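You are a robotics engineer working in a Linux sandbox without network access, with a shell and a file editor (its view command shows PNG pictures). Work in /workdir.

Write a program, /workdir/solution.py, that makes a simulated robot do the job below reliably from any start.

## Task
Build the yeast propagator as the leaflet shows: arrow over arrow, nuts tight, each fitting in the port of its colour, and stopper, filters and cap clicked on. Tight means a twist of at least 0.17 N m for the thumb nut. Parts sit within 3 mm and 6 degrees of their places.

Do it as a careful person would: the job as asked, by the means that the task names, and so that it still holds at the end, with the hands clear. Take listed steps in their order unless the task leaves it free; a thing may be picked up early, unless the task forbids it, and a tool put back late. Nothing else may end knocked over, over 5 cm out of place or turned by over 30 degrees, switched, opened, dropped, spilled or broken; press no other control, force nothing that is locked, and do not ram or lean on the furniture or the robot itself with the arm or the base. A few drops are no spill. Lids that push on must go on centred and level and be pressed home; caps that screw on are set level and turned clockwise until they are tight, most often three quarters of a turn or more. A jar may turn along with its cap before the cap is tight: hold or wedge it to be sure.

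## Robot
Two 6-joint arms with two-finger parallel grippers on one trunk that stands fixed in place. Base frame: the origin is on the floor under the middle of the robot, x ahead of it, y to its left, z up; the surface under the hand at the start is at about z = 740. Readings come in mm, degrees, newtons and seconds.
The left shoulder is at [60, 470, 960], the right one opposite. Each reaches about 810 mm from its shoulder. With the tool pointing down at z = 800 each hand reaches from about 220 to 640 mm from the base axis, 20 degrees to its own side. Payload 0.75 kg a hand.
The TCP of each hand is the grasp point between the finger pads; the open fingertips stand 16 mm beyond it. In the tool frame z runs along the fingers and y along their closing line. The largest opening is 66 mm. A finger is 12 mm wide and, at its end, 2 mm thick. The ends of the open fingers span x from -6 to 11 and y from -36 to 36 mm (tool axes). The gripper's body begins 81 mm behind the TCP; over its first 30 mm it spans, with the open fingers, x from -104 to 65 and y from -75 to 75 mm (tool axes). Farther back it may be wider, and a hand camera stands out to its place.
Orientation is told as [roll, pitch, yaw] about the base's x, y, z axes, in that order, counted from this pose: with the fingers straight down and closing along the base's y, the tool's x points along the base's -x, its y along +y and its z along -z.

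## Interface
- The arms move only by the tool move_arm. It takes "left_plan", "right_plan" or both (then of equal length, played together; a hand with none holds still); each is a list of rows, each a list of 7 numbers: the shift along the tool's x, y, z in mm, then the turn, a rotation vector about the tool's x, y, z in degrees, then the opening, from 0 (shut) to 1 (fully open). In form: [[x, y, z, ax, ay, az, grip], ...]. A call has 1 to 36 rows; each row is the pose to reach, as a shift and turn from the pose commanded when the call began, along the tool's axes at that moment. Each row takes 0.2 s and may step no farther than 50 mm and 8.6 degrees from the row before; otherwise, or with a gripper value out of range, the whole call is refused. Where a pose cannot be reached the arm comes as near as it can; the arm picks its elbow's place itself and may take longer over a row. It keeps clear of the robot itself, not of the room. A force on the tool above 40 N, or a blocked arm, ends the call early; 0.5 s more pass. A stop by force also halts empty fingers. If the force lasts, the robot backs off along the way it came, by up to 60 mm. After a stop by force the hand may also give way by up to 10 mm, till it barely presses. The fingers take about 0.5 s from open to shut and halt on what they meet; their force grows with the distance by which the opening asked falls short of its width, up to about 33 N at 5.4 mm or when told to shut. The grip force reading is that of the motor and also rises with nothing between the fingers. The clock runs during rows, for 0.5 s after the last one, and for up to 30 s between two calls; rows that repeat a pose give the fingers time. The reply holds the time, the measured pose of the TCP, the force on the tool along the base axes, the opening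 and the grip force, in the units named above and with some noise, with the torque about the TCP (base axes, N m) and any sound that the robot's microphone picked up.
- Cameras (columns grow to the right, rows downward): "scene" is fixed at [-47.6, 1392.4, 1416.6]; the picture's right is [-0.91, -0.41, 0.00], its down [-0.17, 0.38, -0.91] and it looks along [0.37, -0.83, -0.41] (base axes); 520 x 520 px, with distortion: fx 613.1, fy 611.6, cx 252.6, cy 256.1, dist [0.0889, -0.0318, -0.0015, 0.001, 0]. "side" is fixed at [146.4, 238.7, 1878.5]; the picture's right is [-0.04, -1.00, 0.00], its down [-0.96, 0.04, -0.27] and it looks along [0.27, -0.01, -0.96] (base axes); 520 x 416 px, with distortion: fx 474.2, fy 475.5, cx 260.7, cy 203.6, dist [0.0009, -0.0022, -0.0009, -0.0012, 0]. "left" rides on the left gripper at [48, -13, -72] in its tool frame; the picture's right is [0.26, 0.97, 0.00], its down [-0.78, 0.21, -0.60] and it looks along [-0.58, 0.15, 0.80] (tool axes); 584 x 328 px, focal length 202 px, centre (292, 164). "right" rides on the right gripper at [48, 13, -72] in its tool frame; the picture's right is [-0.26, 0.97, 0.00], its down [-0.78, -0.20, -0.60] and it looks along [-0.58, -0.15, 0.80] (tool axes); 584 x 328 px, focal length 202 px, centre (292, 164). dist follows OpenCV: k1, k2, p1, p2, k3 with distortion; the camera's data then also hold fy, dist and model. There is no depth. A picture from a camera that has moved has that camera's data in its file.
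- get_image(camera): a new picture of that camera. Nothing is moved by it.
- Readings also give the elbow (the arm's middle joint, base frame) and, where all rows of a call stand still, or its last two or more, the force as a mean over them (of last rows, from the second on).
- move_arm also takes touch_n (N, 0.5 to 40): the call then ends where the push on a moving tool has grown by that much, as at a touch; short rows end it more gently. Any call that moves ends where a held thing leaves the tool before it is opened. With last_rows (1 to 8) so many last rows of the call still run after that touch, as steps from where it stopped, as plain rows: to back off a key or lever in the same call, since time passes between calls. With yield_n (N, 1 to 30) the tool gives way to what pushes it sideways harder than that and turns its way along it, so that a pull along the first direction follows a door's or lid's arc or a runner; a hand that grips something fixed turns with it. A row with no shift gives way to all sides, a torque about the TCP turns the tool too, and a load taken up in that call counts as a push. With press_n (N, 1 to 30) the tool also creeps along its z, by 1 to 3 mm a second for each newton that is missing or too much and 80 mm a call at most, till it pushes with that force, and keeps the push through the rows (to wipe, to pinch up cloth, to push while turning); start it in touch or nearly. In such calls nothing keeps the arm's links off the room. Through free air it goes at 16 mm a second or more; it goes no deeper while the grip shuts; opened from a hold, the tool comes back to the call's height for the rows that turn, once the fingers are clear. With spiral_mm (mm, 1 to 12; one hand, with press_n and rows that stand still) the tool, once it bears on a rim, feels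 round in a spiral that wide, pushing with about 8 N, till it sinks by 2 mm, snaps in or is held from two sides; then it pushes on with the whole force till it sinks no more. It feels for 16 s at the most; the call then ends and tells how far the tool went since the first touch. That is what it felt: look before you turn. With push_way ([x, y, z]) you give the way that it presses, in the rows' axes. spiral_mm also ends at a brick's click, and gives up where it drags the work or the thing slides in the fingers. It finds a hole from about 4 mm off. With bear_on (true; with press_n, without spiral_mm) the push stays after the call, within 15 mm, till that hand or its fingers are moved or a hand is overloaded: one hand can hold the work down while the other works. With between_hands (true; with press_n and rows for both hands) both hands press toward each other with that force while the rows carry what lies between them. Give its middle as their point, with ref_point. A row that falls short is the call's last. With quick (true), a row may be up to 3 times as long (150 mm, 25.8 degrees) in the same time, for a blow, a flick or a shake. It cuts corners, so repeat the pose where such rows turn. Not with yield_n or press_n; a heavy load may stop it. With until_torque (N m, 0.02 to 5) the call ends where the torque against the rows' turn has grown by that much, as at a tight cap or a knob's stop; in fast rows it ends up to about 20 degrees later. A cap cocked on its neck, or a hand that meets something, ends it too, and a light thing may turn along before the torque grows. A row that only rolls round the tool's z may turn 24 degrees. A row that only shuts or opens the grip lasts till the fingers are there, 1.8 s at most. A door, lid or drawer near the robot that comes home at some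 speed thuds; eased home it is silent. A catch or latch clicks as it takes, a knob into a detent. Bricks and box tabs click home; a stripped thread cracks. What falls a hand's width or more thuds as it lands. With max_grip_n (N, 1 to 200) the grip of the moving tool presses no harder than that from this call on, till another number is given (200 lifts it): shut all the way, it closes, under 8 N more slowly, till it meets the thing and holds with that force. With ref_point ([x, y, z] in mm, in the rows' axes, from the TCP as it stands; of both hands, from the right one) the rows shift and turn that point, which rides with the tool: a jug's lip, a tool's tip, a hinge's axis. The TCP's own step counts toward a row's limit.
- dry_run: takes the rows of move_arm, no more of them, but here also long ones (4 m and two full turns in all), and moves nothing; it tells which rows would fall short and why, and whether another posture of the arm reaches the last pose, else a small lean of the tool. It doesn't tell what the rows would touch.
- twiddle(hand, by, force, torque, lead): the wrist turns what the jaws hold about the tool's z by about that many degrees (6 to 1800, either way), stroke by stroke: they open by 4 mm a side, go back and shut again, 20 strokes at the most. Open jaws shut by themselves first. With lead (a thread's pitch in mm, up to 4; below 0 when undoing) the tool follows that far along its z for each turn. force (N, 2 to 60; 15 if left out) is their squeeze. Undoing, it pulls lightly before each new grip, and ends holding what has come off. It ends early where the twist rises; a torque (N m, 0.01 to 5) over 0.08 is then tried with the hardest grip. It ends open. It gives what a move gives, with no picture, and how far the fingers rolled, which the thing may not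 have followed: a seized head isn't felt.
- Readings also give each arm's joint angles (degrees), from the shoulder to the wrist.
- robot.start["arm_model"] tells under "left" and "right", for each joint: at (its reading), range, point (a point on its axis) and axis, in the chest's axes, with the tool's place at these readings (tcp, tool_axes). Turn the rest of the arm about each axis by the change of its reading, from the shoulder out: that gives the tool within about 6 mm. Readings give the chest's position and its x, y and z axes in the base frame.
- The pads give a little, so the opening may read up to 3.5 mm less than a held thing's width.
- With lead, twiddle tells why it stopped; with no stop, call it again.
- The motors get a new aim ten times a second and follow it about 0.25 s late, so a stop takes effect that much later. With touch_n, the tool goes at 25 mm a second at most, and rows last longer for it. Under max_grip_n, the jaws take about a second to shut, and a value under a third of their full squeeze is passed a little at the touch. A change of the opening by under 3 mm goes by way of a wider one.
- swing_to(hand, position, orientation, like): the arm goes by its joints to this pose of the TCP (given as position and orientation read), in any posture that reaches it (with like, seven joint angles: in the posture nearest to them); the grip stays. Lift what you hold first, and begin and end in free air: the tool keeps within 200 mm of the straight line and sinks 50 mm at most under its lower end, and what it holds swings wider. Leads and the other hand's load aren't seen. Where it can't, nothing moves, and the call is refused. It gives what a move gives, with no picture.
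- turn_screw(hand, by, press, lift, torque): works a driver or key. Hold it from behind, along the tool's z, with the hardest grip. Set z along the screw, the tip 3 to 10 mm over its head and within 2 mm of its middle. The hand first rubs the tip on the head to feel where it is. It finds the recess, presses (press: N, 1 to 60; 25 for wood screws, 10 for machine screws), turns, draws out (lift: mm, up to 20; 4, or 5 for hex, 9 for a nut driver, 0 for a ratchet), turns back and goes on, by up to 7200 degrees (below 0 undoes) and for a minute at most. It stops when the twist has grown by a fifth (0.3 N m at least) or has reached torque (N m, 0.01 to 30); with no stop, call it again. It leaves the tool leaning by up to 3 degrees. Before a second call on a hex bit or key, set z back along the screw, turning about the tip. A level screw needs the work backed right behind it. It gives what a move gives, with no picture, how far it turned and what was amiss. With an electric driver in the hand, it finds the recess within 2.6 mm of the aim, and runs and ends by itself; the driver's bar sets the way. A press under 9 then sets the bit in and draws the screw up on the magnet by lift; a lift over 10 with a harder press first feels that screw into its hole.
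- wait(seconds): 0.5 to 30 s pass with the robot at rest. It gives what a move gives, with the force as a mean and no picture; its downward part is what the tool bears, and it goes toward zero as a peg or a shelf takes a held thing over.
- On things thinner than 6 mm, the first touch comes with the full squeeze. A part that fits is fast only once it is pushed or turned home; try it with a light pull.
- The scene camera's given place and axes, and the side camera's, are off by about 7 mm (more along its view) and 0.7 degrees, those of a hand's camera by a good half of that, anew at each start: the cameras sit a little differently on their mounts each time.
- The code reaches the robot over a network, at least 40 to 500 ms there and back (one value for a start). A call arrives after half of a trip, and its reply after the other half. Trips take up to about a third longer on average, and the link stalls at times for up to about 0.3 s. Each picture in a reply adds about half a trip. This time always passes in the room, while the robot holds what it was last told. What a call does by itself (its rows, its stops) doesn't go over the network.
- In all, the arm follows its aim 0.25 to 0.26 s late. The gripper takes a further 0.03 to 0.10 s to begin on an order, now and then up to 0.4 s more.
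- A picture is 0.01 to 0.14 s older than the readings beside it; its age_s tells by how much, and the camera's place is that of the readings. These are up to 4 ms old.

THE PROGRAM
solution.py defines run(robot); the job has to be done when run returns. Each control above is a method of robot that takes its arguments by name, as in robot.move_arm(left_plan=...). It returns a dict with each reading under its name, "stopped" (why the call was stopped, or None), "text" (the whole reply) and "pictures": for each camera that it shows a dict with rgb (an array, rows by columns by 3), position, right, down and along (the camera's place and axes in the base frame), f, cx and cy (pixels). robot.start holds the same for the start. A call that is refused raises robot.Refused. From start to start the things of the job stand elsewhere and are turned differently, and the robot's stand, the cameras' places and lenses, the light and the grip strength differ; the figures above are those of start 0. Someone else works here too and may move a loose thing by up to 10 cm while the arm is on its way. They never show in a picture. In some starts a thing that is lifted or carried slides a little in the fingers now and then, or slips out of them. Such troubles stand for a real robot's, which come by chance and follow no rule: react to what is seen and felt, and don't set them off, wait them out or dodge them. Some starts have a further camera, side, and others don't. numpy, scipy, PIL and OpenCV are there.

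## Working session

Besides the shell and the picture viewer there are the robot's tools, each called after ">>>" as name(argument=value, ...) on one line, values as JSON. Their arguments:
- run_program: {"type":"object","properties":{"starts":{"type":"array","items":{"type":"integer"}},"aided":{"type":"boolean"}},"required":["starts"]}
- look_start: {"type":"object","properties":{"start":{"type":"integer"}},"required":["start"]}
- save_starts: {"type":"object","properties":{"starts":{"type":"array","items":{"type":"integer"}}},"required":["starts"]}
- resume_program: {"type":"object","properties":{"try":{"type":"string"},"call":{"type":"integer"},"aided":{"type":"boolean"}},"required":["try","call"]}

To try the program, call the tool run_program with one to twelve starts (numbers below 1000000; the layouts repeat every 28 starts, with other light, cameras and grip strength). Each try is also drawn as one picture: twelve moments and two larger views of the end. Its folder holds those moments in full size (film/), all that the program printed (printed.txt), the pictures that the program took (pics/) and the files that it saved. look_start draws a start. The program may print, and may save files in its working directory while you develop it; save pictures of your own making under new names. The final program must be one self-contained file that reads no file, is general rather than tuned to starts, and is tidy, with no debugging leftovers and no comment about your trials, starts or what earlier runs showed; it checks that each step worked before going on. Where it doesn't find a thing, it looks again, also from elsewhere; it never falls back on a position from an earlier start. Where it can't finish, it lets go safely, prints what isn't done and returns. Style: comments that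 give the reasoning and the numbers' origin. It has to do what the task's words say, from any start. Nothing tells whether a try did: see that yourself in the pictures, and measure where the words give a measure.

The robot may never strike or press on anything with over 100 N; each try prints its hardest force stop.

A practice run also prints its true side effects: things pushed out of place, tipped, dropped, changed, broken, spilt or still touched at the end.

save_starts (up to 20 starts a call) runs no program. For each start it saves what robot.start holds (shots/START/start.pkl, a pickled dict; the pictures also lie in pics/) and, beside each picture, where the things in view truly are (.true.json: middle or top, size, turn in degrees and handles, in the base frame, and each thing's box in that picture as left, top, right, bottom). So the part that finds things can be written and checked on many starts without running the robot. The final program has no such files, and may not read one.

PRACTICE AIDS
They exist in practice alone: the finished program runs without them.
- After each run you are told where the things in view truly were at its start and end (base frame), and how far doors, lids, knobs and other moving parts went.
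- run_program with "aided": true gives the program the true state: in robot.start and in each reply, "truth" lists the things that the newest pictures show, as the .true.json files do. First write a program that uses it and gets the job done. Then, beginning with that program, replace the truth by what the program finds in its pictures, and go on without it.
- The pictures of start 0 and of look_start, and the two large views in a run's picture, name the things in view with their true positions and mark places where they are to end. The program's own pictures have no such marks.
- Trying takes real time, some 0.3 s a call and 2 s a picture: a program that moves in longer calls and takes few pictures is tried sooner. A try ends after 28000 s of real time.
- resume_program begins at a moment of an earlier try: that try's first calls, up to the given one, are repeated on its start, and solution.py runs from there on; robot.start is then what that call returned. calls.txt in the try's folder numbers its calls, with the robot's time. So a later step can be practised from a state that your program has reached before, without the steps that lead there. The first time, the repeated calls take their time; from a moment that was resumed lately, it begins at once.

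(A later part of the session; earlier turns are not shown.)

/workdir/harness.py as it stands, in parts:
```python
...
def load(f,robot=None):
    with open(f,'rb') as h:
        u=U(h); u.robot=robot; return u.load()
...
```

```bash
cd /workdir && cat src/e_find.py; cat harness.py exp4.py lg show.py ed.py build.py
```

```text
# ---------------------------------------------------------------------------- colours

TABLE_COLOUR = np.array([0.945, 1.095, 0.96])    # relative to grey
TABLE_AREA = np.array([[250, -420], [760, 830]])    # x and y between which parts are looked for
HUES = dict(red=(-15, 8), gasket=(4, 18), orange=(15, 32), yellow=(39, 60), green=(115, 165),
            blue=(200, 235), purple=(250, 290))


def balance(arm, views):
    """Sets a camera's colour gains from the table, which fills most of the work area."""
    colours = []
    ground = np.mgrid[270:660:10, -300:700:10, TABLE:TABLE + 1].reshape(3, -1).T
    for view in views:
        view.recall()
        pixels = view.pixels(ground, arm.camera.pose)
        columns, rows = pixels[view.shows(pixels)].astype(int).T
        colours.append(view.rgb[rows, columns].astype(float))
    colours = np.vstack(colours)
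    colours = colours[colours.mean(1) > 0.55 * np.percentile(colours.mean(1), 85)]     # not the fingers
    tint = colours / colours.mean(1, keepdims=True)
    table = norm(tint - np.median(tint, 0), axis=1) < 0.04
    arm.gains = TABLE_COLOUR / np.median(colours[table], 0)


def paints(view):
    """How much each pixel has of each colour, from 0 to 1."""
    image = view.balanced(0.8)
    hue, saturation, value = cv2.split(cv2.cvtColor(image, cv2.COLOR_RGB2HSV))
    vivid = ((saturation - 0.3) / 0.2).clip(0, 1) * (value > 0.25)
    out = {name: vivid * (abs(wrap(hue - (a + b) / 2)) < (b - a) / 2) for name, (a, b) in HUES.items()}
    light = image.mean(-1)
    greenness = (image[..., 1] - (image[..., 0] + image[..., 2]) / 2) / (light + 0.01)
    out['black'] = ((0.55 - light) / 0.2).clip(0, 1) * (1 - vivid)
    out['grey'] = ((0.12 - greenness) / 0.1).clip(0, 1) * (1 - vivid) * (1 - out['black'])
    out['white'] = out['grey'] * ((light - 1.0) / 0.2).clip(0, 1)
    out['clear'] = ((0.145 - greenness) / 0.03).clip(-1, 1) * (greenness > 0.06) * (1 - vivid)
    return out


# ---------------------------------------------------------------------------- first calibration

def spots(view):
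    """Small coloured patches that lie whole in the picture: colour and ray in the camera's axes."""
    found, colours = [], paints(view)
    fingers = cv2.morphologyEx((colours['black'] > 0.5).astype(np.uint8), cv2.MORPH_OPEN, np.ones((25, 25)))
    fingers = cv2.dilate(fingers, np.ones((7, 7)))
    for colour in ('red', 'orange', 'yellow', 'green', 'blue', 'purple'):
        mask = (colours[colour] > 0.5).astype(np.uint8)
        for contour in cv2.findContours(mask, cv2.RETR_EXTERNAL, cv2.CHAIN_APPROX_NONE)[0]:
            rim, moments = contour[:, 0], cv2.moments(cv2.convexHull(contour))
            if (20 < moments['m00'] < 1500 and cv2.contourArea(contour) > 0.7 * moments['m00']
                    and view.shows(rim, 1).all() and not fingers[rim[:, 1], rim[:, 0]].any()):
                centre = np.array([moments['m10'], moments['m01']]) / moments['m00']
                found.append((colour, np.append((centre - view.centre) / view.f, 1)))
    return found


def agree(world, views):
    """Corrects the arms until spots of one colour fall on the same places in all the views."""
    seen = [(view, spots(view)) for view in views]
    level = TABLE + 15      # the mean height of ports, arrows and small parts

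    def pairs():
        places, slopes, colours, owners = [], [], [], []
        for number, (view, found) in enumerate(seen):
            view.recall()
            camera = view.arm.camera.pose
            effect = view.arm.camera.effect(camera[:3, 3])
            effect[:, view.arm.tool.rows] = 0
            for colour, ray in found:
                ray = camera[:3, :3] @ ray
                reach = ray * (level - camera[2, 3]) / min(ray[2], -1e-3)
                place = camera[:3, 3] + reach
                if norm(reach) < 520 and 230 < place[0] < 640 and -420 < place[1] < 760:
                    shift = effect[3:] + np.cross(effect[:3].T, reach).T * RAD
                    places.append(place[:2])
                    slopes.append(shift[:2] - np.outer(ray[:2] / ray[2], shift[2]))
                    colours.append(colour)
                    owners.append((number, world.arms.index(view.arm)))
        places, slopes, colours, owners = map(np.array, (places, slopes, colours, owners))
        if len(places) < 12:
            raise Trouble('the survey shows too few parts')
        i, j = np.nonzero((colours[:, None] == colours) & (owners[:, :1] < owners[:, 0]))
        near = norm(places[i] - places[j], axis=1) < 160
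        i, j = i[near], j[near]
        return places[i] - places[j], slopes[i] - slopes[j], owners[i, 1], owners[j, 1]

    def apply(step):
        for frame, part in zip(world.frames, step.reshape(-1, 6)):
            frame.nudge(part)

    prior = np.linalg.inv(world.cov + 1e-9 * np.eye(len(world.cov)))
    total = np.zeros(len(prior))
    gaps, slopes, first, second = pairs()
    for number, arm in enumerate(world.arms):
        # The wrist's offsets are large enough to pair the wrong spots, so they are tried out first.
        own = (first == number) & (second == number)
        tries = np.zeros((len(prior), 9 ** 3))
        tries[arm.chain.rows][3:] = np.mgrid[-10:11:2.5, -10:11:2.5, -10:11:2.5].reshape(3, -1)
        misses = ((gaps[own, :, None] + slopes[own] @ tries) ** 2).sum(1)
        total += tries[:, np.exp(-misses / (2 * 12 ** 2)).sum(0).argmax()]
    apply(total)
    for radius in (20, 16, 13, 10, 8, 6, 5, 4, 4):
        gaps, slopes, _, _ = pairs()
        weights = np.exp(-(gaps ** 2).sum(1) / (2 * radius ** 2)) / (2 * radius ** 2)
        information = np.einsum('p,pai,paj->ij', weights, slopes, slopes) + prior
        step = -np.linalg.solve(information, np.einsum('p,pai,pa->i', weights, slopes, gaps) + prior @ total)
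        total += step
        apply(step)
    world.cov = np.linalg.inv(information)


# ---------------------------------------------------------------------------- finding parts

def ring(colour, height, inner, outer, weight=1.0, at=(0, 0)):
    return colour, height, inner, outer, weight, np.array(at[:2], float)


def patch(colour, height, radius):
    """A patch of a colour with none of it around."""
    return [ring(colour, height, 0, radius - 2), ring(colour, height, radius + 5, radius + 12, -1)]


# What an upright part looks like in slices at its own heights. Rings off the axis tell its yaw.
LOOKS = {
    STAND: [ring('blue', 36, 0, 60, 0.5), ring('blue', 36, 76, 96, 0.5), ring('blue', 36, 66, 72, -0.5),
            ring('blue', 36, 108, 116, -0.5), ring('orange', 36, 0, 5, 0.5, at=(-81, 0))],
    PLATE: [ring('grey', 6, 58, 94), ring('grey', 6, 100, 110, -1), ring('orange', 6, 0, 5, 0.5, at=(-81, 0))],
    GASKET: [ring('gasket', 10, 58, 68)],
    CAGE: [ring('grey', 3, 53, 59, 1.3), ring('grey', 3, 64, 72, -0.7), ring('grey', 3, 25, 47, -0.6)]
          + [ring('grey', 3, 0, 3, 0.03, at=polar(r, a)) for r in (25, 40) for a in (0, 90, 180, 270)],
    VESSEL: [ring('clear', z, a, b, w) for z in (2, 50, 103) for a, b, w in ((45, 63, 0.22), (70, 85, -0.22))],
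    NUT: patch('orange', 18, 12),
    EXHAUST_FILTER: patch('purple', 22, 19),
    CAP: patch('yellow', 12, 8),
    STOPPER: patch('black', 19, 9),
    IMPELLER: [ring('grey', 8, 9, 22, 1.4), ring('grey', 8, 29, 36, -1.4), ring('grey', 28, 5, 8, 0.4)]
              + [ring('grey', 10, 0, 2, 0.02, at=polar(20, a)) for a in range(0, 360, 60)],
    AIR_FILTER: [ring('white', 24, 0, 13), ring('grey', 24, 21, 28, -1)],
}


class Plan:
    """Views laid over each other on level planes: what truly lies in a plane falls together."""
    CELL = 2.0

    def __init__(self, views):
        self.xs, self.ys = (np.arange(a, b, self.CELL) for a, b in zip(*TABLE_AREA + [[-110], [110]]))
        self.grid = np.stack(np.meshgrid(self.xs, self.ys, indexing='ij'), -1)
        self.inside = ((self.grid > TABLE_AREA[0]) & (self.grid < TABLE_AREA[1])).all(-1)
        self.views, self.layers, self.slices = views, [], {}
        for view in views:
            view.recall()
            camera = view.arm.camera.pose
            pixels = np.mgrid[1.5:view.limits[1]:4, 1.5:view.limits[0]:4][::-1].transpose(1, 2, 0)
            rays = np.dstack([(pixels - view.centre) / view.f, np.ones(pixels.shape[:2])]) @ camera[:3, :3].T
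            rays /= norm(rays, axis=2, keepdims=True)
            free = view.unhidden(camera[:3, 3] + 130 * rays.reshape(-1, 3), camera[:3, 3], things=[])
            # Steep and near looks count most: they see the finest and are the least often hidden.
            worth = (free.reshape(rays.shape[:2]) * (-rays[..., 2]).clip(0) ** 3).astype(np.float32)
            worth = cv2.resize(cv2.erode(worth, np.ones((3, 3))), view.rgb.shape[1::-1])
            lens = np.array([[view.f, 0, view.centre[0]], [0, view.f, view.centre[1]], [0, 0, 1]])
            self.layers.append((lens @ inverse(camera)[:3], worth * (250 / (camera[2, 3] - TABLE)) ** 2, paints(view)))

    def slice(self, colour, height):
        """The mean share of a colour over the plane at a height above the table."""
        if (colour, height) not in self.slices:
            total = np.zeros(self.grid.shape, np.float32)
            cells = np.array([[0, self.CELL, self.xs[0]], [self.CELL, 0, self.ys[0]], [0, 0, TABLE + height], [0, 0, 1]])
            for projection, worth, colours in self.layers:
                warp = projection @ cells
                ahead = warp[2, 1] * np.arange(len(self.xs))[:, None] + warp[2, 0] * np.arange(len(self.ys)) > -warp[2, 2]
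                layer = np.dstack([colours[colour] * worth, worth]).astype(np.float32)
                cv2.add(total, cv2.warpPerspective(layer, warp, ahead.shape[::-1], flags=cv2.INTER_LINEAR | cv2.WARP_INVERSE_MAP),
                        total, ahead.view(np.uint8))
            self.slices[colour, height] = total[..., 0] / (total[..., 1] + 0.1)
        return self.slices[colour, height]

    def response(self, colour, height, inner, outer, weight):
        steps = np.arange(-(outer // self.CELL), outer // self.CELL + 1) * self.CELL
        radii = np.hypot(steps[:, None], steps)
        kernel = ((radii >= inner) & (radii <= outer)).astype(np.float32)
        return cv2.filter2D(self.slice(colour, height), -1, kernel * weight / kernel.sum())

    def guesses(self, looks, allowed):
        """The best scores and poses for a part's looks among the allowed cells."""
        centred = sum(self.response(*r[:5]) for r in looks if not r[5].any())
        centred = np.where(allowed & self.inside, centred, -9)
        aside = [(self.response(*r[:5]), r[5]) for r in looks if r[5].any()]
        yaws, found = np.arange(-180, 180), []
        for _ in range(4):
            cell = np.unravel_index(centred.argmax(), centred.shape)
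            scores = np.full(len(yaws), centred[cell])
            for response, at in aside:
                i, j = np.rint(cell + polar(norm(at), yaws + bearing(at))[:, :2] / self.CELL).astype(int).T
                scores += response[i.clip(0, len(self.xs) - 1), j.clip(0, len(self.ys) - 1)]
            scores = cv2.blur(np.tile(scores, 3)[None], (5, 1))[0, 360:720]
            found.append((scores.max(), pose((*self.grid[cell], TABLE), Z * yaws[scores.argmax()])))
            centred[norm(self.grid - self.grid[cell], axis=-1) < 15] = -9
        return [f for f in found if f[0] > max(f[0] for f in found) - 0.3]

    def free(self, shape, things):
        """The cells where a shape would not stand in one of the things."""
        allowed = np.ones(self.grid.shape[:2], bool)
        radius = footprint(shape) if shape is not RACK else 10
        for thing in things:
            T = thing.pose
            if thing.shape is RACK:
                local = (self.grid - T[:2, 3]) @ T[:2, :2]
                allowed &= (abs(local - (115, 0)) > np.array([140, 25]) + radius - 8).any(-1)
            elif thing.parent is None:
                allowed &= norm(self.grid - thing.middle[:2], axis=-1) > footprint(thing.shape) + radius - 8
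        return allowed

    def locate(self, thing, looks, riders=(), near=None):
        """Puts a thing where its colours are and its edges, or those of what rides on it, match
        best. Tells whether it is there."""
        world = thing.world
        others = [t for t in world.things if t is not thing]
        allowed = self.free(thing.shape, others)
        if near is not None:
            allowed &= norm(self.grid - near[:2], axis=-1) < 140
        turns = any(r[5].any() for r in looks)
        world.things = others + [thing] + [t for t in riders if t not in others]
        start, results = world.state(), []
        for score, T in self.guesses(looks, allowed):
            for yaw in (0, -6, 6) if thing.shape is STAND else (0,):    # pillars look alike
                world.restore(start)
                thing.attach(None, spread(0, 3 * turns, 4, 0), T @ spin(Z, yaw))
                results.append((score, self.match(list(riders) or [thing]), world.state()))
        score, share, state = max(results, key=lambda r: r[0] + 2 * r[1])
        log('locate', thing.name, [(round(a, 2), round(b, 2)) for a, b, _ in results])  # DEBUG
        found = share > MATCH and score > (0.08 if thing.shape is VESSEL else 0.3)
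        world.restore(state if found else start)
        if not found:
            world.things = others
        return found

    def match(self, things):
        """The mean share of edges that match in the views that show the things best."""
        points = np.vstack([carry(t.pose, t.shape.skin[::1 + len(t.shape.skin) // 40]) for t in things])
        others = [t for t in things[0].world.things if t not in things]
        merits = {}
        for view in self.views:
            view.recall()
            camera = view.arm.camera.pose
            shown = points[view.shows(view.pixels(points, camera))]
            if len(shown):
                merits[view] = (view.unhidden(shown, camera[:3, 3], others).sum()
                                / norm(points.mean(0) - camera[:3, 3]))
        shares = []
        for view in sorted(merits, key=merits.get, reverse=True)[:4]:
            view.recall()
            for thing in things:
                found = view.match(thing)
                if found is not None:
                    shares.append(found[0])
                    view.world.absorb(*found[1:])
        return np.mean(shares) if shares else 0.0


def footprint(shape):
    return norm(shape.skin[:, :2], axis=1).max()
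"""Development wrapper: logs, snapshots and checkpoints around core."""
import os,sys,io,pickle,time,traceback,json,types
os.environ.setdefault('OMP_NUM_THREADS','1')
import numpy as np, cv2
import core as c
cv2.setNumThreads(1)
np.set_printoptions(precision=2,suppress=True,linewidth=220)
def names():
    d={id(v):k for k,v in vars(c).items() if isinstance(v,c.Shape)}
    return d
class P(pickle.Pickler):
    N=None
    def persistent_id(s,o):
        if isinstance(o,c.Shape): return ('shape',names()[id(o)])
        if isinstance(o,Proxy): return ('robot',)
        if isinstance(o,np.ndarray) and o.ndim==3 and o.shape[0]>200 and o.shape[2]==3:
            return ('png',cv2.imencode('.png',o)[1].tobytes()) if o.dtype==np.uint8 else ('none',)
class U(pickle.Unpickler):
    robot=None
    def persistent_load(s,p):
        if p[0]=='shape': return getattr(c,p[1])
        if p[0]=='robot': return s.robot
        if p[0]=='png': return cv2.imdecode(np.frombuffer(p[1],np.uint8),cv2.IMREAD_UNCHANGED)
def dump(o,f):
    with open(f,'wb') as h: P(h).dump(o)
def load(f,robot=None):
    with open(f,'rb') as h:
        u=U(h); u.robot=robot; return u.load()
def fmt(a):
    if isinstance(a,(float,np.floating)): return f'{a:.2f}'
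    if isinstance(a,(list,tuple)): return '['+' '.join(map(fmt,a))+']'
    return str(a)
class Proxy:
    def __init__(s,robot,n=0):
        s.r=robot; s.n=n; s.start=robot.start; s.Refused=robot.Refused; s.f=open('log.txt','a'); s.t=0; s.calls=[]; s.t0=time.time()
    def log(s,*a): s.f.write(f'{s.n:4d} '+' '.join(map(fmt,a))+'\n'); s.f.flush()
    def __getattr__(s,name):
        def call(**kw):
            try: o=getattr(s.r,name)(**kw)
            except s.Refused as e:
                s.log('REFUSED',name,e); s.n+=1; raise
            s.n+=1; s.t=o.get('t',s.t)
            s.calls.append((s.n,name,kw,dict({k:v for k,v in o.items() if k!='pictures'},real=time.time()-s.t0,cpu=time.process_time())))
            extra=[l for l in o.get('text','').split('\n') if l and not l.startswith(('t:','left_','right_','chest','left joints','right joints'))] if name!='get_image' else []
            if extra: s.log('TEXT',name,' | '.join(extra)[:400])
            return o
        return call
def run(robot,main,resume=None):
    os.makedirs('snap',exist_ok=True)
    px=Proxy(robot,resume[1] if resume else 0)
    c.log=px.log
    def keep(rig,what):
        if isinstance(what,str):
            px.log('CHECKPOINT',what,'t',px.t,'real',round(time.time()-px.t0)); dump(rig,f'snap/ck{px.n:04d}.pkl')
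        else: dump((rig,what),f'snap/{px.n:04d}.pkl')
    c.keep=keep
    f=resume and f'/workdir/runs/{resume[0]}/snap/ck{resume[1]:04d}.pkl'
    job=load(f,px) if resume and os.path.exists(f) else None
    try: main(px,job)
    except Exception:
        px.log(traceback.format_exc()); print(traceback.format_exc()[-90:])
    finally:
        px.log('END t',px.t,'real',round(time.time()-px.t0)); pickle.dump(px.calls,open('calls.pkl','wb'))
import core as c
def main(robot,job):
    if job is None:
        job=c.Job(robot); job.survey(); c.keep(job,'survey')
    else:
        job.reply=robot.start
        if not hasattr(job,'turns') and 'nut 3' in job.done and 'tightening' not in job.done: job.done.append('tightening')
    job.build()
#!/bin/bash
# lg run [from] [to] : compact log
f=$(ls -d /workdir/runs/$1*/ | head -1)log.txt
awk -v a=${2:-0} -v b=${3:-99999} '($1+0>=a && $1+0<=b) || ($1+0==0 && b==99999)' $f | sed -E "s/ sd \[[^]]*\]//; s/follow (.)[a-z]* \[[^]]*\]/\1/; ${M:+#}s/ way \[[^]]*\] miss \[[^]]*\]//" | sed -E 's/\[ +/[/g; s/  +/ /g; s/ \]/]/g; s/([0-9]\.[0-9])0/\1/g; s/([ [-])0\./\1./g' | cut -c1-${W:-200}
"""show.py run call[,call..] [crop:thing] : snapshots with the model drawn over them"""
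import sys,glob,harness,numpy as np,cv2
import core as c
from tools import sheet
from dv import crop
def get(run,n,study=True):
    f=glob.glob(f'runs/{run}*/snap/{n:04d}.pkl'); k=-1
    if not f: f=glob.glob(f'runs/{run}*/snap/{n+1:04d}.pkl'); k=0
    rig,x=harness.load(f[0]); vs,wary=x if isinstance(x,tuple) else ([x],())
    for v in vs: v.__dict__.pop('image',None)
    if study: rig.shares=c.study(vs,wary)
    return rig,vs[k]
def overlay(v,s=1.5,gain=130,box=None,dots=True):
    im=(v.balanced(0.2)[...,::-1]*gain).clip(0,255).astype(np.uint8); im=cv2.resize(im,None,fx=s,fy=s,interpolation=cv2.INTER_CUBIC)
    for t in v.world.things if dots else []:
        if len(t.shape.edges) and c.carry(c.inverse(v.arm.camera.pose),t.middle)[2]>-t.shape.size:
            for p in v.edge_points(t,t.pose,v.arm.camera.pose)[0]: cv2.circle(im,tuple(np.round(((p+.5)*s-.5)*16).astype(int)),12,(0,255,255) if t.parent not in [a.tool for a in v.world.arms] else (255,0,255),-1,cv2.LINE_AA,4)
    if box: im=im[int(box[1]*s):int(box[3]*s),int(box[0]*s):int(box[2]*s)]
    return im
if __name__=='__main__':
    run=sys.argv[1]; ns=[int(x) for x in sys.argv[2].split(',')]; o=dict(a.split('=') for a in sys.argv[3:]); ims=[]; lab=[]
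    for n in ns:
        rig,v=get(run,n,int(o.get('study',1)))
        for dots in {'0':[0],'1':[1],'2':[0,1]}[o.get('dots','1')]:
            if 'crop' in o: ims.append(crop(v,rig.parts[o['crop']],int(o.get('size',380)),things=v.world.things,dots=dots,rad=float(o.get('rad',0)) or None,pad=float(o.get('pad',1.15))))
            else: ims.append(overlay(v,float(o.get('s',1.3)),box=eval(o.get('box','None')),dots=dots))
            lab.append(f'{n} {v.arm.side}')
    sheet(ims,'v/a.png',int(o.get('cols',4 if 'crop' in o else 2)),1,lab)
def sub(f,a,b,n=1):
    f=f if '/' in f else __import__('glob').glob(f'/workdir/src/{f}_*.py')[0]
    s=open(f).read(); assert s.count(a)>=1,(f,a); open(f,'w').write(s.replace(a,b,n))
def between(f,a,b,new):
    f=__import__('glob').glob(f'/workdir/src/{f}_*.py')[0]
    s=open(f).read(); i=s.index(a); j=s.index(b,i) if b else len(s); open(f,'w').write(s[:i]+new+s[j:])
import glob,sys
def source(): return ''.join(open(f).read() for f in sorted(glob.glob('/workdir/src/[a-z]_*.py')))
def final(): return ''.join(l for l in source().splitlines(True) if '# DEBUG' not in l)
if __name__=='__main__':
    open('/workdir/core.py','w').write(source())
    if 'final' in sys.argv: open('/workdir/solution.py','w').write(final())
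```

```bash
cd /workdir && ./lg 033 995 1030; ls runs/033*/ runs/033*/film; python - <<'E'
import pickle,glob,numpy as np
np.set_printoptions(precision=1,suppress=True,linewidth=200)
cs=pickle.load(open(glob.glob('runs/033*/calls.pkl')[0],'rb'))
for n,name,kw,o in cs:
    if 1000<=n<=1009 and name!='get_image':
        print(n,name,{k:(np.array(v) if k in('position','orientation','like') else (len(v) if isinstance(v,list) else v)) for k,v in kw.items()})
        print('    ',o['t'],o['right_position'],o['right_orientation'],o['right_joint angles'],o['right_wrist_force'],o['stopped'])
E
```

```text
 995 look lr sample pipe:0.25
 995 OFFSET sample pipe [3.18 11.56 -2.12] [2.04 -.97 -.35] w 6.6
 997 l off [.88 .57 -.18] F [.8 -.2 -3.4]
 999 look lr sample pipe:0.79
 999 OFFSET sample pipe [.15 -.15 -.99] [.06 -.03 -.03] w 16.8
 999 CHECKPOINT sample pipe t 1547.4 real 124
 999 travel right 0 20 50
1000 r off [.11 -2.51 .6] F [4.2 1.7 1.6]
1000 choose left air pipe [inf inf inf inf]
1000 travel left 0 20 25
1001 l off [1.6 .97 .69] F [4.2 .9 1.3]
1001 choose right air pipe [6.0 6.22]
1001 travel right 0 20 33
1002 r off [-.09 .51 -1.52] F [-4.9 -4.7 1.4]
1003 look r air pipe:0.64
1003 travel right 918.74 4 6
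1004 r off [-.46 -.12 -1.62] F [-2.9 -3.4 2.8]
1005 look r air pipe:0.73
1006 TEXT swing_to stops so far: 1, the hardest at 52 N | stopped (right hand): the force on the tool passed its limit at 52 N (the readings are from after the stop); the commanded pose is now the mea
1006 TROUBLE Trouble('the right arm was stopped: stopped (right hand): the force on the tool passed its limit at 52 N (the readings are from after the stop); the commanded pose is now the measured one
1007 TEXT wait stops so far: 1, the hardest at 52 N
1008 TEXT move_arm stops so far: 1, the hardest at 52 N
1008 l off [2.22 .34 -.71] F [-2.6 -.5 -3.8]
1009 TEXT move_arm stops so far: 1, the hardest at 52 N
1009 r off [-.67 3.6 8.26] F [.8 .1 -3.4]
1009 travel right 0 20 28
1010 TEXT move_arm stops so far: 1, the hardest at 52 N
1010 r off [-1.47 2.25 6.33] F [3.5 2.0 1.9]
1010 choose left air pipe [inf inf inf inf]
1010 choose right air pipe [6.03 6.26]
1010 travel right 0 20 33
1011 TEXT move_arm stops so far: 1, the hardest at 52 N
1011 r off [-2.51 6.12 10.62] F [-2.9 -2.3 1.7]
1012 look r 
1012 TROUBLE Trouble('the air pipe is not where it was')
1013 TEXT wait stops so far: 1, the hardest at 52 N
1014 TEXT move_arm stops so far: 1, the hardest at 52 N
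1014 l off [1.93 .72 -.37] F [-3.3 .6 -3.2]
1015 TEXT move_arm stops so far: 1, the hardest at 52 N
1015 r off [-1.43 1.94 5.72] F [1.4 .5 -3.0]
1015 travel right 0 20 50
1016 TEXT move_arm stops so far: 1, the hardest at 52 N
1016 r off [-2.22 2.38 4.01] F [2.5 1.7 -2.4]
1017 travel right 0 20 50
1018 TEXT move_arm stops so far: 1, the hardest at 52 N
1018 r off [-2. 2.64 -1.65] F [5.9 5.3 1.1]
1019 travel right 0 20 50
1020 TEXT move_arm stops so far: 1, the hardest at 52 N
1020 r off [-.68 .89 4.86] F [-3.3 -2.3 -.8]
1021 locate rack [[.37 .29] [.48 .7] [.28 .38]]
1021 CHECKPOINT air pipe t 1600.4 real 165
1021 travel right 0 20 50
1022 TEXT move_arm stops so far: 1, the hardest at 52 N
1022 r off [-1.34 -.07 3.24] F [3.7 1.7 3.2]
1022 choose left air pipe [inf inf inf inf]
1022 choose right air pipe [6.07 6.29]
1022 travel right 0 20 33
1023 TEXT move_arm stops so far: 1, the hardest at 52 N
1023 r off [-2.56 4.23 4.06] F [-5.8 -5.1 .5]
1024 look r 
1024 TROUBLE Trouble('the air pipe is not where it was')
1025 TEXT wait stops so far: 1, the hardest at 52 N
1026 TEXT move_arm stops so far: 1, the hardest at 52 N
1026 l off [2.21 .55 -.88] F [-2.3 -.7 -3.5]
1027 TEXT move_arm stops so far: 1, the hardest at 52 N
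1027 r off [-.16 -.45 .97] F [1.7 1.2 -3.4]
1027 travel left 0 20 50
1028 TEXT move_arm stops so far: 1, the hardest at 52 N
1028 l off [.95 1.52 .59] F [3.9 1.4 2.3]
1028 travel right 0 20 50
1029 TEXT move_arm stops so far: 1, the hardest at 52 N
1029 r off [-.88 .21 2.48] F [5.7 4.9 .9]
1030 travel right 0 20 50
runs/033_start8/:
calls.pkl
calls.txt
film
film.png
log.txt
pics
printed.txt
snap
solution.py

runs/033_start8/film:
00_978s.png
01_1030s.png
02_1085s.png
03_1143s.png
04_1203s.png
05_1267s.png
06_1334s.png
07_1405s.png
08_1480s.png
09_1563s.png
10_1646s.png
11_1677s.png
1000 move_arm {'right_plan': 18}
     1552.3 [281.0, -336.2, 1078.2] [2.1, 2.6, 26.5] [29.5, -17.4, 0.0, 104.8, 2.2, 95.0, 3.1] [4.2, 1.7, 1.6] None
1001 move_arm {'left_plan': 20}
     1557.0 [280.4, -336.4, 1077.9] [2.1, 2.6, 26.5] [29.5, -17.5, 0.0, 104.9, 2.2, 95.1, 3.1] [2.3, 2.3, 0.3] None
1002 move_arm {'right_plan': 25}
     1562.8 [642.1, -170.2, 928.6] [8.4, -71.1, -25.4] [41.4, 47.7, 0.0, 67.0, -84.2, 53.8, 110.2] [-4.9, -4.7, 1.4] None
1004 move_arm {'right_plan': 7}
     1565.2 [641.7, -171.0, 884.8] [7.5, -71.5, -24.7] [41.5, 52.3, 0.0, 67.5, -88.1, 53.8, 116.3] [-2.9, -3.4, 2.8] None
1006 swing_to {'hand': 'right', 'position': array([ 637.3, -142. ,  868.1]), 'orientation': array([ 12.4, -68.4, -23. ]), 'like': array([ 42.3,  53.3,   0. ,  68. ,  91.3, -47.3, -62.2])}
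     1567.5 [641.3, -161.1, 868.0] [8.4, -50.8, -17.1] [37.4, 48.1, 0.0, 66.1, -57.7, 39.5, 88.3] [2.4, 0.8, 0.8] stopped (right hand): the force on the tool passed its limit at 52 N (the readings are from after the stop); the commanded pose is now the measured one
1007 wait {'seconds': 0.5}
     1568.6 [640.3, -160.6, 868.1] [8.0, -50.9, -16.7] [37.5, 48.1, 0.0, 66.1, -57.9, 39.8, 88.3] [-0.7, -1.7, 0.9] None
1008 move_arm {'left_plan': 3}
     1569.9 [640.2, -160.6, 867.9] [7.9, -50.9, -16.7] [37.5, 48.1, 0.0, 66.2, -57.9, 39.8, 88.3] [0.4, -2.0, -0.1] None
1009 move_arm {'right_plan': 6}
     1571.8 [638.9, -156.1, 929.7] [8.5, -50.9, -16.7] [37.9, 43.2, 0.0, 63.0, -50.6, 44.3, 78.8] [0.8, 0.1, -3.4] None
```

```bash
cd /workdir && python show.py 033 1003,1005,1012 s=1.3
```

```text
(no output)
```

View /workdir/v/a.png

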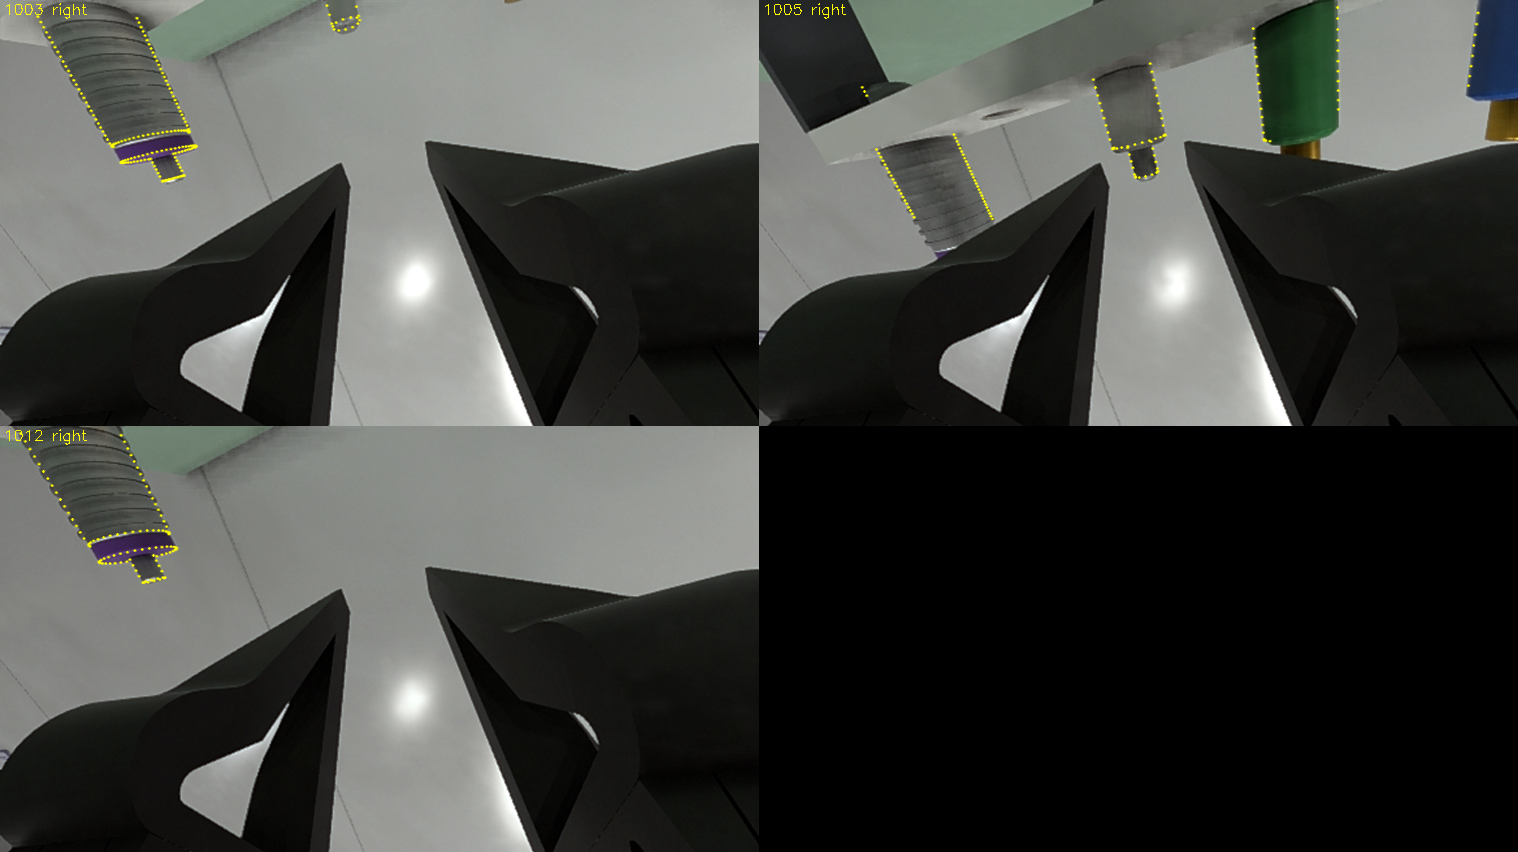

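```bash
cd /workdir && for r in runs/021_start*/; do echo $r; grep -B3 CHECKPOINT $r/log.txt | grep -E "look|OFFSET" | sed -E 's/ sd \[[^]]*\]//' | cut -c1-150 | awk 'NR%1==0' | grep -B1 OFFSET | grep -v '^--' | paste - - | sed -E 's/ +/ /g' | cut -c1-200; done; cat runs/*/log.txt | grep TEXT | grep -v "stops so far" | sed -E 's/^ *[0-9]+ //' | cut -c1-110 | sed -E 's/[0-9.]+/N/g' | sort | uniq -c | sort -rn | head -20
```

```text
runs/021_start1/
 68 look lr vessel:0.75	 68 OFFSET vessel [-0.81 0.01 -0.06] [0.7 0.26 0. ] w 16.60
runs/021_start26/
 81 look lr vessel:0.72	 81 OFFSET vessel [-0.29 0.26 0.22] [-0.22 0.29 0.01] w 15.90
 110 look lr baffle cage:0.85	 110 OFFSET baffle cage [-0.77 1.3 0.22] [-0.02 0.12 0.11] w 17.40
runs/021_start3/
runs/021_start8/
 82 look lr vessel:0.71	 82 OFFSET vessel [-0.91 0.77 1.67] [0.28 0.08 0.03] w 16.10
 109 look lr baffle cage:0.89	 109 OFFSET baffle cage [0.05 0.38 0.09] [ 0.15 -0.06 0.18] w 17.60
 162 look lr impeller 1:0.81	 162 OFFSET impeller 1 [0.01 0.64 0.33] [ 0.1 -0.05 0.22] w 27.20
 218 look lr impeller 2:0.85	 218 OFFSET impeller 2 [0.01 0.49 0.04] [0.09 0.04 0.16] w 27.40
 244 look lr gasket:0.89	 244 OFFSET gasket [ 0.17 -0.72 1.18] [0.04 0.11 0.09] w 21.50
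 279 look lr head plate:0.90	 279 OFFSET head plate [0.41 0.09 0.91] [-0.16 -0.01 0.33] w 37.00
 334 look lr nut 1:0.87	 334 OFFSET nut 1 [-0.69 -0.42 -0.05] [-0.25 0.18 0. ] w 34.00
 412 look l nut 1:0.88	 412 OFFSET nut 1 [-0. -0. 0.54] [0. 0. 0.] w 37.10
 460 look lr nut 2:0.77	 460 OFFSET nut 2 [-0.63 -0.8 0.07] [0.19 0.02 0.01] w 33.90
 500 look l nut 2:0.89	 500 OFFSET nut 2 [-0. 0. 0.45] [0. 0. 0.] w 36.90
     44 TEXT move_arm left joints allow a turn about the tool's z of: [N, -N]
     40 TEXT move_arm right joints allow a turn about the tool's z of: [N, -N]
      5 TEXT twiddle fingers rolled: N | strokes: N
      3 TEXT move_arm left hand out of reach, approached as far as the arm can: row N (row N: the arm is stretched; sh
      2 TEXT move_arm stopped in row N (left hand): the held thing left the tool; the commanded pose is now the measur
      1 TEXT move_arm left hand out of reach, approached as far as the arm can: row N (row N: the arm would meet the o
      1 TEXT move_arm left hand out of reach, approached as far as the arm can: row N (row N: the arm is stretched; 
```

```bash
cd /workdir && ./lg 033 938 999 | grep -v "^ *[0-9]* [lr] off" | cut -c1-170
```

```text
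 938 choose left sample pipe [inf inf inf inf]
 938 travel left 0 5 7
 939 choose right sample pipe [4.95 4.71]
 939 travel right 0 9 11
 941 look r sample pipe:0.46
 941 travel right 919.23 4 6
 943 look r sample pipe:0.64
 945 down right off [-.72 .37 .26] [.51 .14 -.01] F [-3.5 -3.8 1.7]
 946 closed right sample pipe 16.7 21.8 at [-.25 .05 -.08]
 948 look r sample pipe:0.96
 948 CHECKPOINT sample pipe t 1486.7 real 26
 948 travel right 0 11 13
 950 look r sample pipe:0.96
 950 travel left 0 20 41
 953 look lr sample pipe:0.95
 953 travel left 0 7 9
 956 look lr sample pipe:0.94
 956 REFUSED swing_to it found no way there; nothing moved
 958 REFUSED swing_to it found no way there; nothing moved
 960 down left off [.29 -.37 1.93] [.04 .03 -.01] F [.6 -1.0 1.3]
 961 REFUSED swing_to it found no way there; nothing moved
 963 down left off [-.45 .22 -.88] [.03 -.24 -.15] F [-.1 -1.3 2.0]
 963 REFUSED swing_to it found no way there; nothing moved
 965 REFUSED swing_to it found no way there; nothing moved
 967 down left off [1.17 .64 -.06] [-.15 -.14 .2] F [-1.5 1.7 3.4]
 967 REFUSED swing_to it found no way there; nothing moved
 969 REFUSED swing_to it found no way there; nothing moved
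 971 down left off [-.12 .55 -.3] [.15 .02 -.01] F [.2 -1.2 1.6]
 973 look lr sample pipe:0.94 vessel:0.38
 974 closed left sample pipe 6.9 21.8 at [-2.92 -.23 1.61]
 978 look lr sample pipe:0.87
 978 CHECKPOINT sample pipe t 1517.1 real 70
 978 seat sample pipe .1
 978 travel left 1080.5 20 25
 979 watch 160
 979 travel right 0 20 50
 982 look lr stand:0.62 sample pipe:0.93 head plate:0.9
 984 down left off [.01 -.32 -.84] [.01 .1 -.01] F [-.2 .0 1.4]
 986 look lr stand:0.63 sample pipe:0.91 head plate:0.89
 988 down left off [-.11 -.25 -.18] [.22 -.09 .02] F [.0 -1.5 2.1]
 989 PECK sample pipe 0 [-1.53 -.91] -4.15 lean .24 F 1.1
 990 OFFSET sample pipe [.07 -.39 -.85] [-. .04 .21] w 6.8
 991 press 10 dq [-.1 -.09 . .38 .45 -.09] F [4.7 -4.0 15.2] at [481.14 135.55 939.03]
 991 OFFSET sample pipe [.96 1.83 -.87] [.33 -.3 .04] w 6.8
 992 press 16.0 dq [-.07 -.08 -.03 .3 1.08 .03] F [4.7 -3.3 21.3] at [478.59 137.48 938.22]
 992 OFFSET sample pipe [2.15 7.3 -1.74] [1.26 -.68 -.21] w 6.6
 993 press 23.0 dq [-.04 .03 -.07 .16 .82 .06] F [10.6 -8.6 27.9] at [476.78 138.82 937.1]
 993 OFFSET sample pipe [2.94 11.4 -2.87] [2.02 -.93 -.39] w 6.6
 995 look lr sample pipe:0.25
 995 OFFSET sample pipe [3.18 11.56 -2.12] [2.04 -.97 -.35] w 6.6
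 999 look lr sample pipe:0.79
 999 OFFSET sample pipe [.15 -.15 -.99] [.06 -.03 -.03] w 16.8
 999 CHECKPOINT sample pipe t 1547.4 real 124
 999 travel right 0 20 50
```

```bash
cd /workdir && grep -l "left the tool" runs/*/log.txt; grep -h -B4 -A3 "left the tool" runs/*/log.txt | cut -c1-260; tail -12 runs/021_start26/log.txt | cut -c1-200; cat runs/*/printed.txt | grep -i -o "sound.*\|heard.*" | sort | uniq -c | head
```

```text
runs/019_start0/log.txt
runs/030_start8/log.txt
 363 follow left [463.51 332.74 937.07] off [ 0.06 -0.88  4.14] way [ 1  1  1 -1 -1 -1] miss [-0.25 -0.32 -0.39  0.22  0.49  0.09] F [2.30 -1.20 2.00]
 364 follow left [463.49 332.7  911.07] off [-2.45  0.37 -1.6 ] way [ 1  1  1 -1 -1 -1] miss [ 0.    0.08  0.22 -0.15  0.34 -0.09] F [0.80 -1.20 2.80]
 365 follow left [463.49 332.7  911.07] off [-0.55  0.52 -1.6 ] way [ 0  1  1  1 -1  1] miss [ 0.01  0.1   0.18  0.08 -0.11 -0.07] F [-0.50 -0.50 2.10]
 366 follow left [463.49 332.7  911.07] off [0.03 0.12 1.01] way [ 0  1  1 -1 -1  1] miss [ 0.    0.11 -0.38  0.03  0.57 -0.04] F [0.90 0.10 2.10]
 368 TEXT move_arm stopped in row 4 (left hand): the held thing left the tool; the commanded pose is now the measured one
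 368 Traceback (most recent call last):
  File "/workdir/harness.py", line 59, in run
    try: main(px,job)
--
    return self.play([q - self.lag(q, 0)] * rest, **options)
           ~~~~~~~~~^^^^^^^^^^^^^^^^^^^^^^^^^^^^^^^^^^^^^^^^
  File "/workdir/core.py", line 1009, in play
    raise Trouble(f"the {self.side} arm was stopped: {reply['stopped']}")
core.Trouble: the left arm was stopped: stopped in row 4 (left hand): the held thing left the tool; the commanded pose is now the measured one

 368 END t 664.70 real 13
--
 684 follow left [474.1   83.3  913.21] off [-19.73 -13.14   0.31] way [ 1  1 -1  1 -1  1] miss [-2.09  0.12 -0.25 -0.78  1.6  -1.12] F [-19.10 14.70 6.10]
 684 tighten nut 3 2 85 twist 0.14 lag -1.05 G 10.40 T [0.01 -0.20 0.14]
 685 follow left [474.1   83.3  913.21] off [-20.73 -13.44   0.59] way [ 1 -1  1  1 -1  1] miss [-2.19 -0.31  0.51 -0.77  1.08 -0.73] F [-5.80 -0.80 0.30]
 685 tighten nut 3 2 90 twist 0.07 lag -1.60 G 10.30 T [0.12 0.13 0.07]
 686 TEXT move_arm stopped in row 4 (left hand): the held thing left the tool; the commanded pose is now the measured one
 686 Traceback (most recent call last):
  File "/workdir/harness.py", line 59, in run
    try: main(px,job)
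--
  File "/workdir/core.py", line 1022, in play
    reply = self.call('move_arm', **{self.side + '_plan': rows}, **options)
  File "/workdir/core.py", line 983, in call
    raise Trouble(f"the {self.side} arm was stopped: {reply['stopped']}")
core.Trouble: the left arm was stopped: stopped in row 4 (left hand): the held thing left the tool; the commanded pose is now the measured one

 686 END t 1087.90 real 694
    ~~~~~~~~~^^
  File "/workdir/core.py", line 1631, in build
    self.mount(step)
    ~~~~~~~~~~^^^^^^
  File "/workdir/core.py", line 1549, in mount
    self.insert(step)
    ~~~~~~~~~~~^^^^^^
  File "/workdir/core.py", line 1524, in insert
    raise Trouble(f'the {thing.name} does not enter')
core.Trouble: the impeller 1 does not enter

 163 END t 254.80 real 203
```

```bash
cd /workdir && python - <<'E'
import pickle,glob,collections
k=collections.Counter(); t=collections.Counter()
for f in glob.glob('runs/*/calls.pkl'):
    try: cs=pickle.load(open(f,'rb'))
    except Exception as e: continue
    for c in cs:
        o=c[3]
        k.update(o.keys())
        for l in o.get('text','').split('\n'):
            if any(w in l for w in('sound','click','thud','heard','micro')): t[(f.split('/')[1],l[:150])]+=1
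print(k); print(t)
print(cs[-1][3]['text'])
E
```

```text
Counter({'stopped': 2680, 'text': 2680, 'real': 2158, 'cpu': 2158, 't': 2035, 'left_position': 2035, 'left_orientation': 2035, 'left_wrist_force': 2035, 'left_wrist_torque': 2035, 'left_grip_width': 2035, 'left_grasp_force': 2035, 'left_joint angles': 2035, 'left_elbow': 2035, 'right_position': 2035, 'right_orientation': 2035, 'right_wrist_force': 2035, 'right_wrist_torque': 2035, 'right_grip_width': 2035, 'right_grasp_force': 2035, 'right_joint angles': 2035, 'right_elbow': 2035, 'chest position': 2035, 'chest axes': 2035, "left joints allow a turn about the tool's z of": 1394, 'left_mean force': 775, 'right_mean force': 775, 'taken': 645, "right joints allow a turn about the tool's z of": 231, 'stops so far': 33, 'left hand out of reach, approached as far as the arm can': 5, 'fingers rolled': 5, 'strokes': 5, 'stopped in row 4 (left hand)': 2, 'stopped (right hand)': 1})
Counter()
t: 851.8
left_position: [468.2, 67.7, 938.5]
left_orientation: [2.5, -32.6, -44.2]
left_wrist_force: [0.7, -1.1, -4.0]
left_wrist_torque: [-0.14, -0.09, -0.05]
left_grip_width: 24.0
left_grasp_force: 21.9
left_joint angles: [45.7, 25.5, 0.0, 83.7, -5.3, 38.5, 5.4]
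left_elbow: [186.8, 340.3, 1203.5]
right_position: [432.8, 13.4, 956.4]
right_orientation: [6.4, -48.8, 55.8]
right_wrist_force: [-1.1, -1.1, 0.9]
right_wrist_torque: [-0.03, 0.01, 0.01]
right_grip_width: 66.0
right_grasp_force: 0.0
right_joint angles: [48.5, 26.4, 0.0, 86.1, 32.0, 22.7, -34.9]
right_elbow: [185.1, -329.5, 1200.8]
left joints allow a turn about the tool's z of: [180.0, -170.0]
chest position: [0.1, 0.1, 960.1]
chest axes: [[1.0, 0.0, 0.0], [0.0, 1.0, 0.0], [0.0, 0.0, 1.0]]
```

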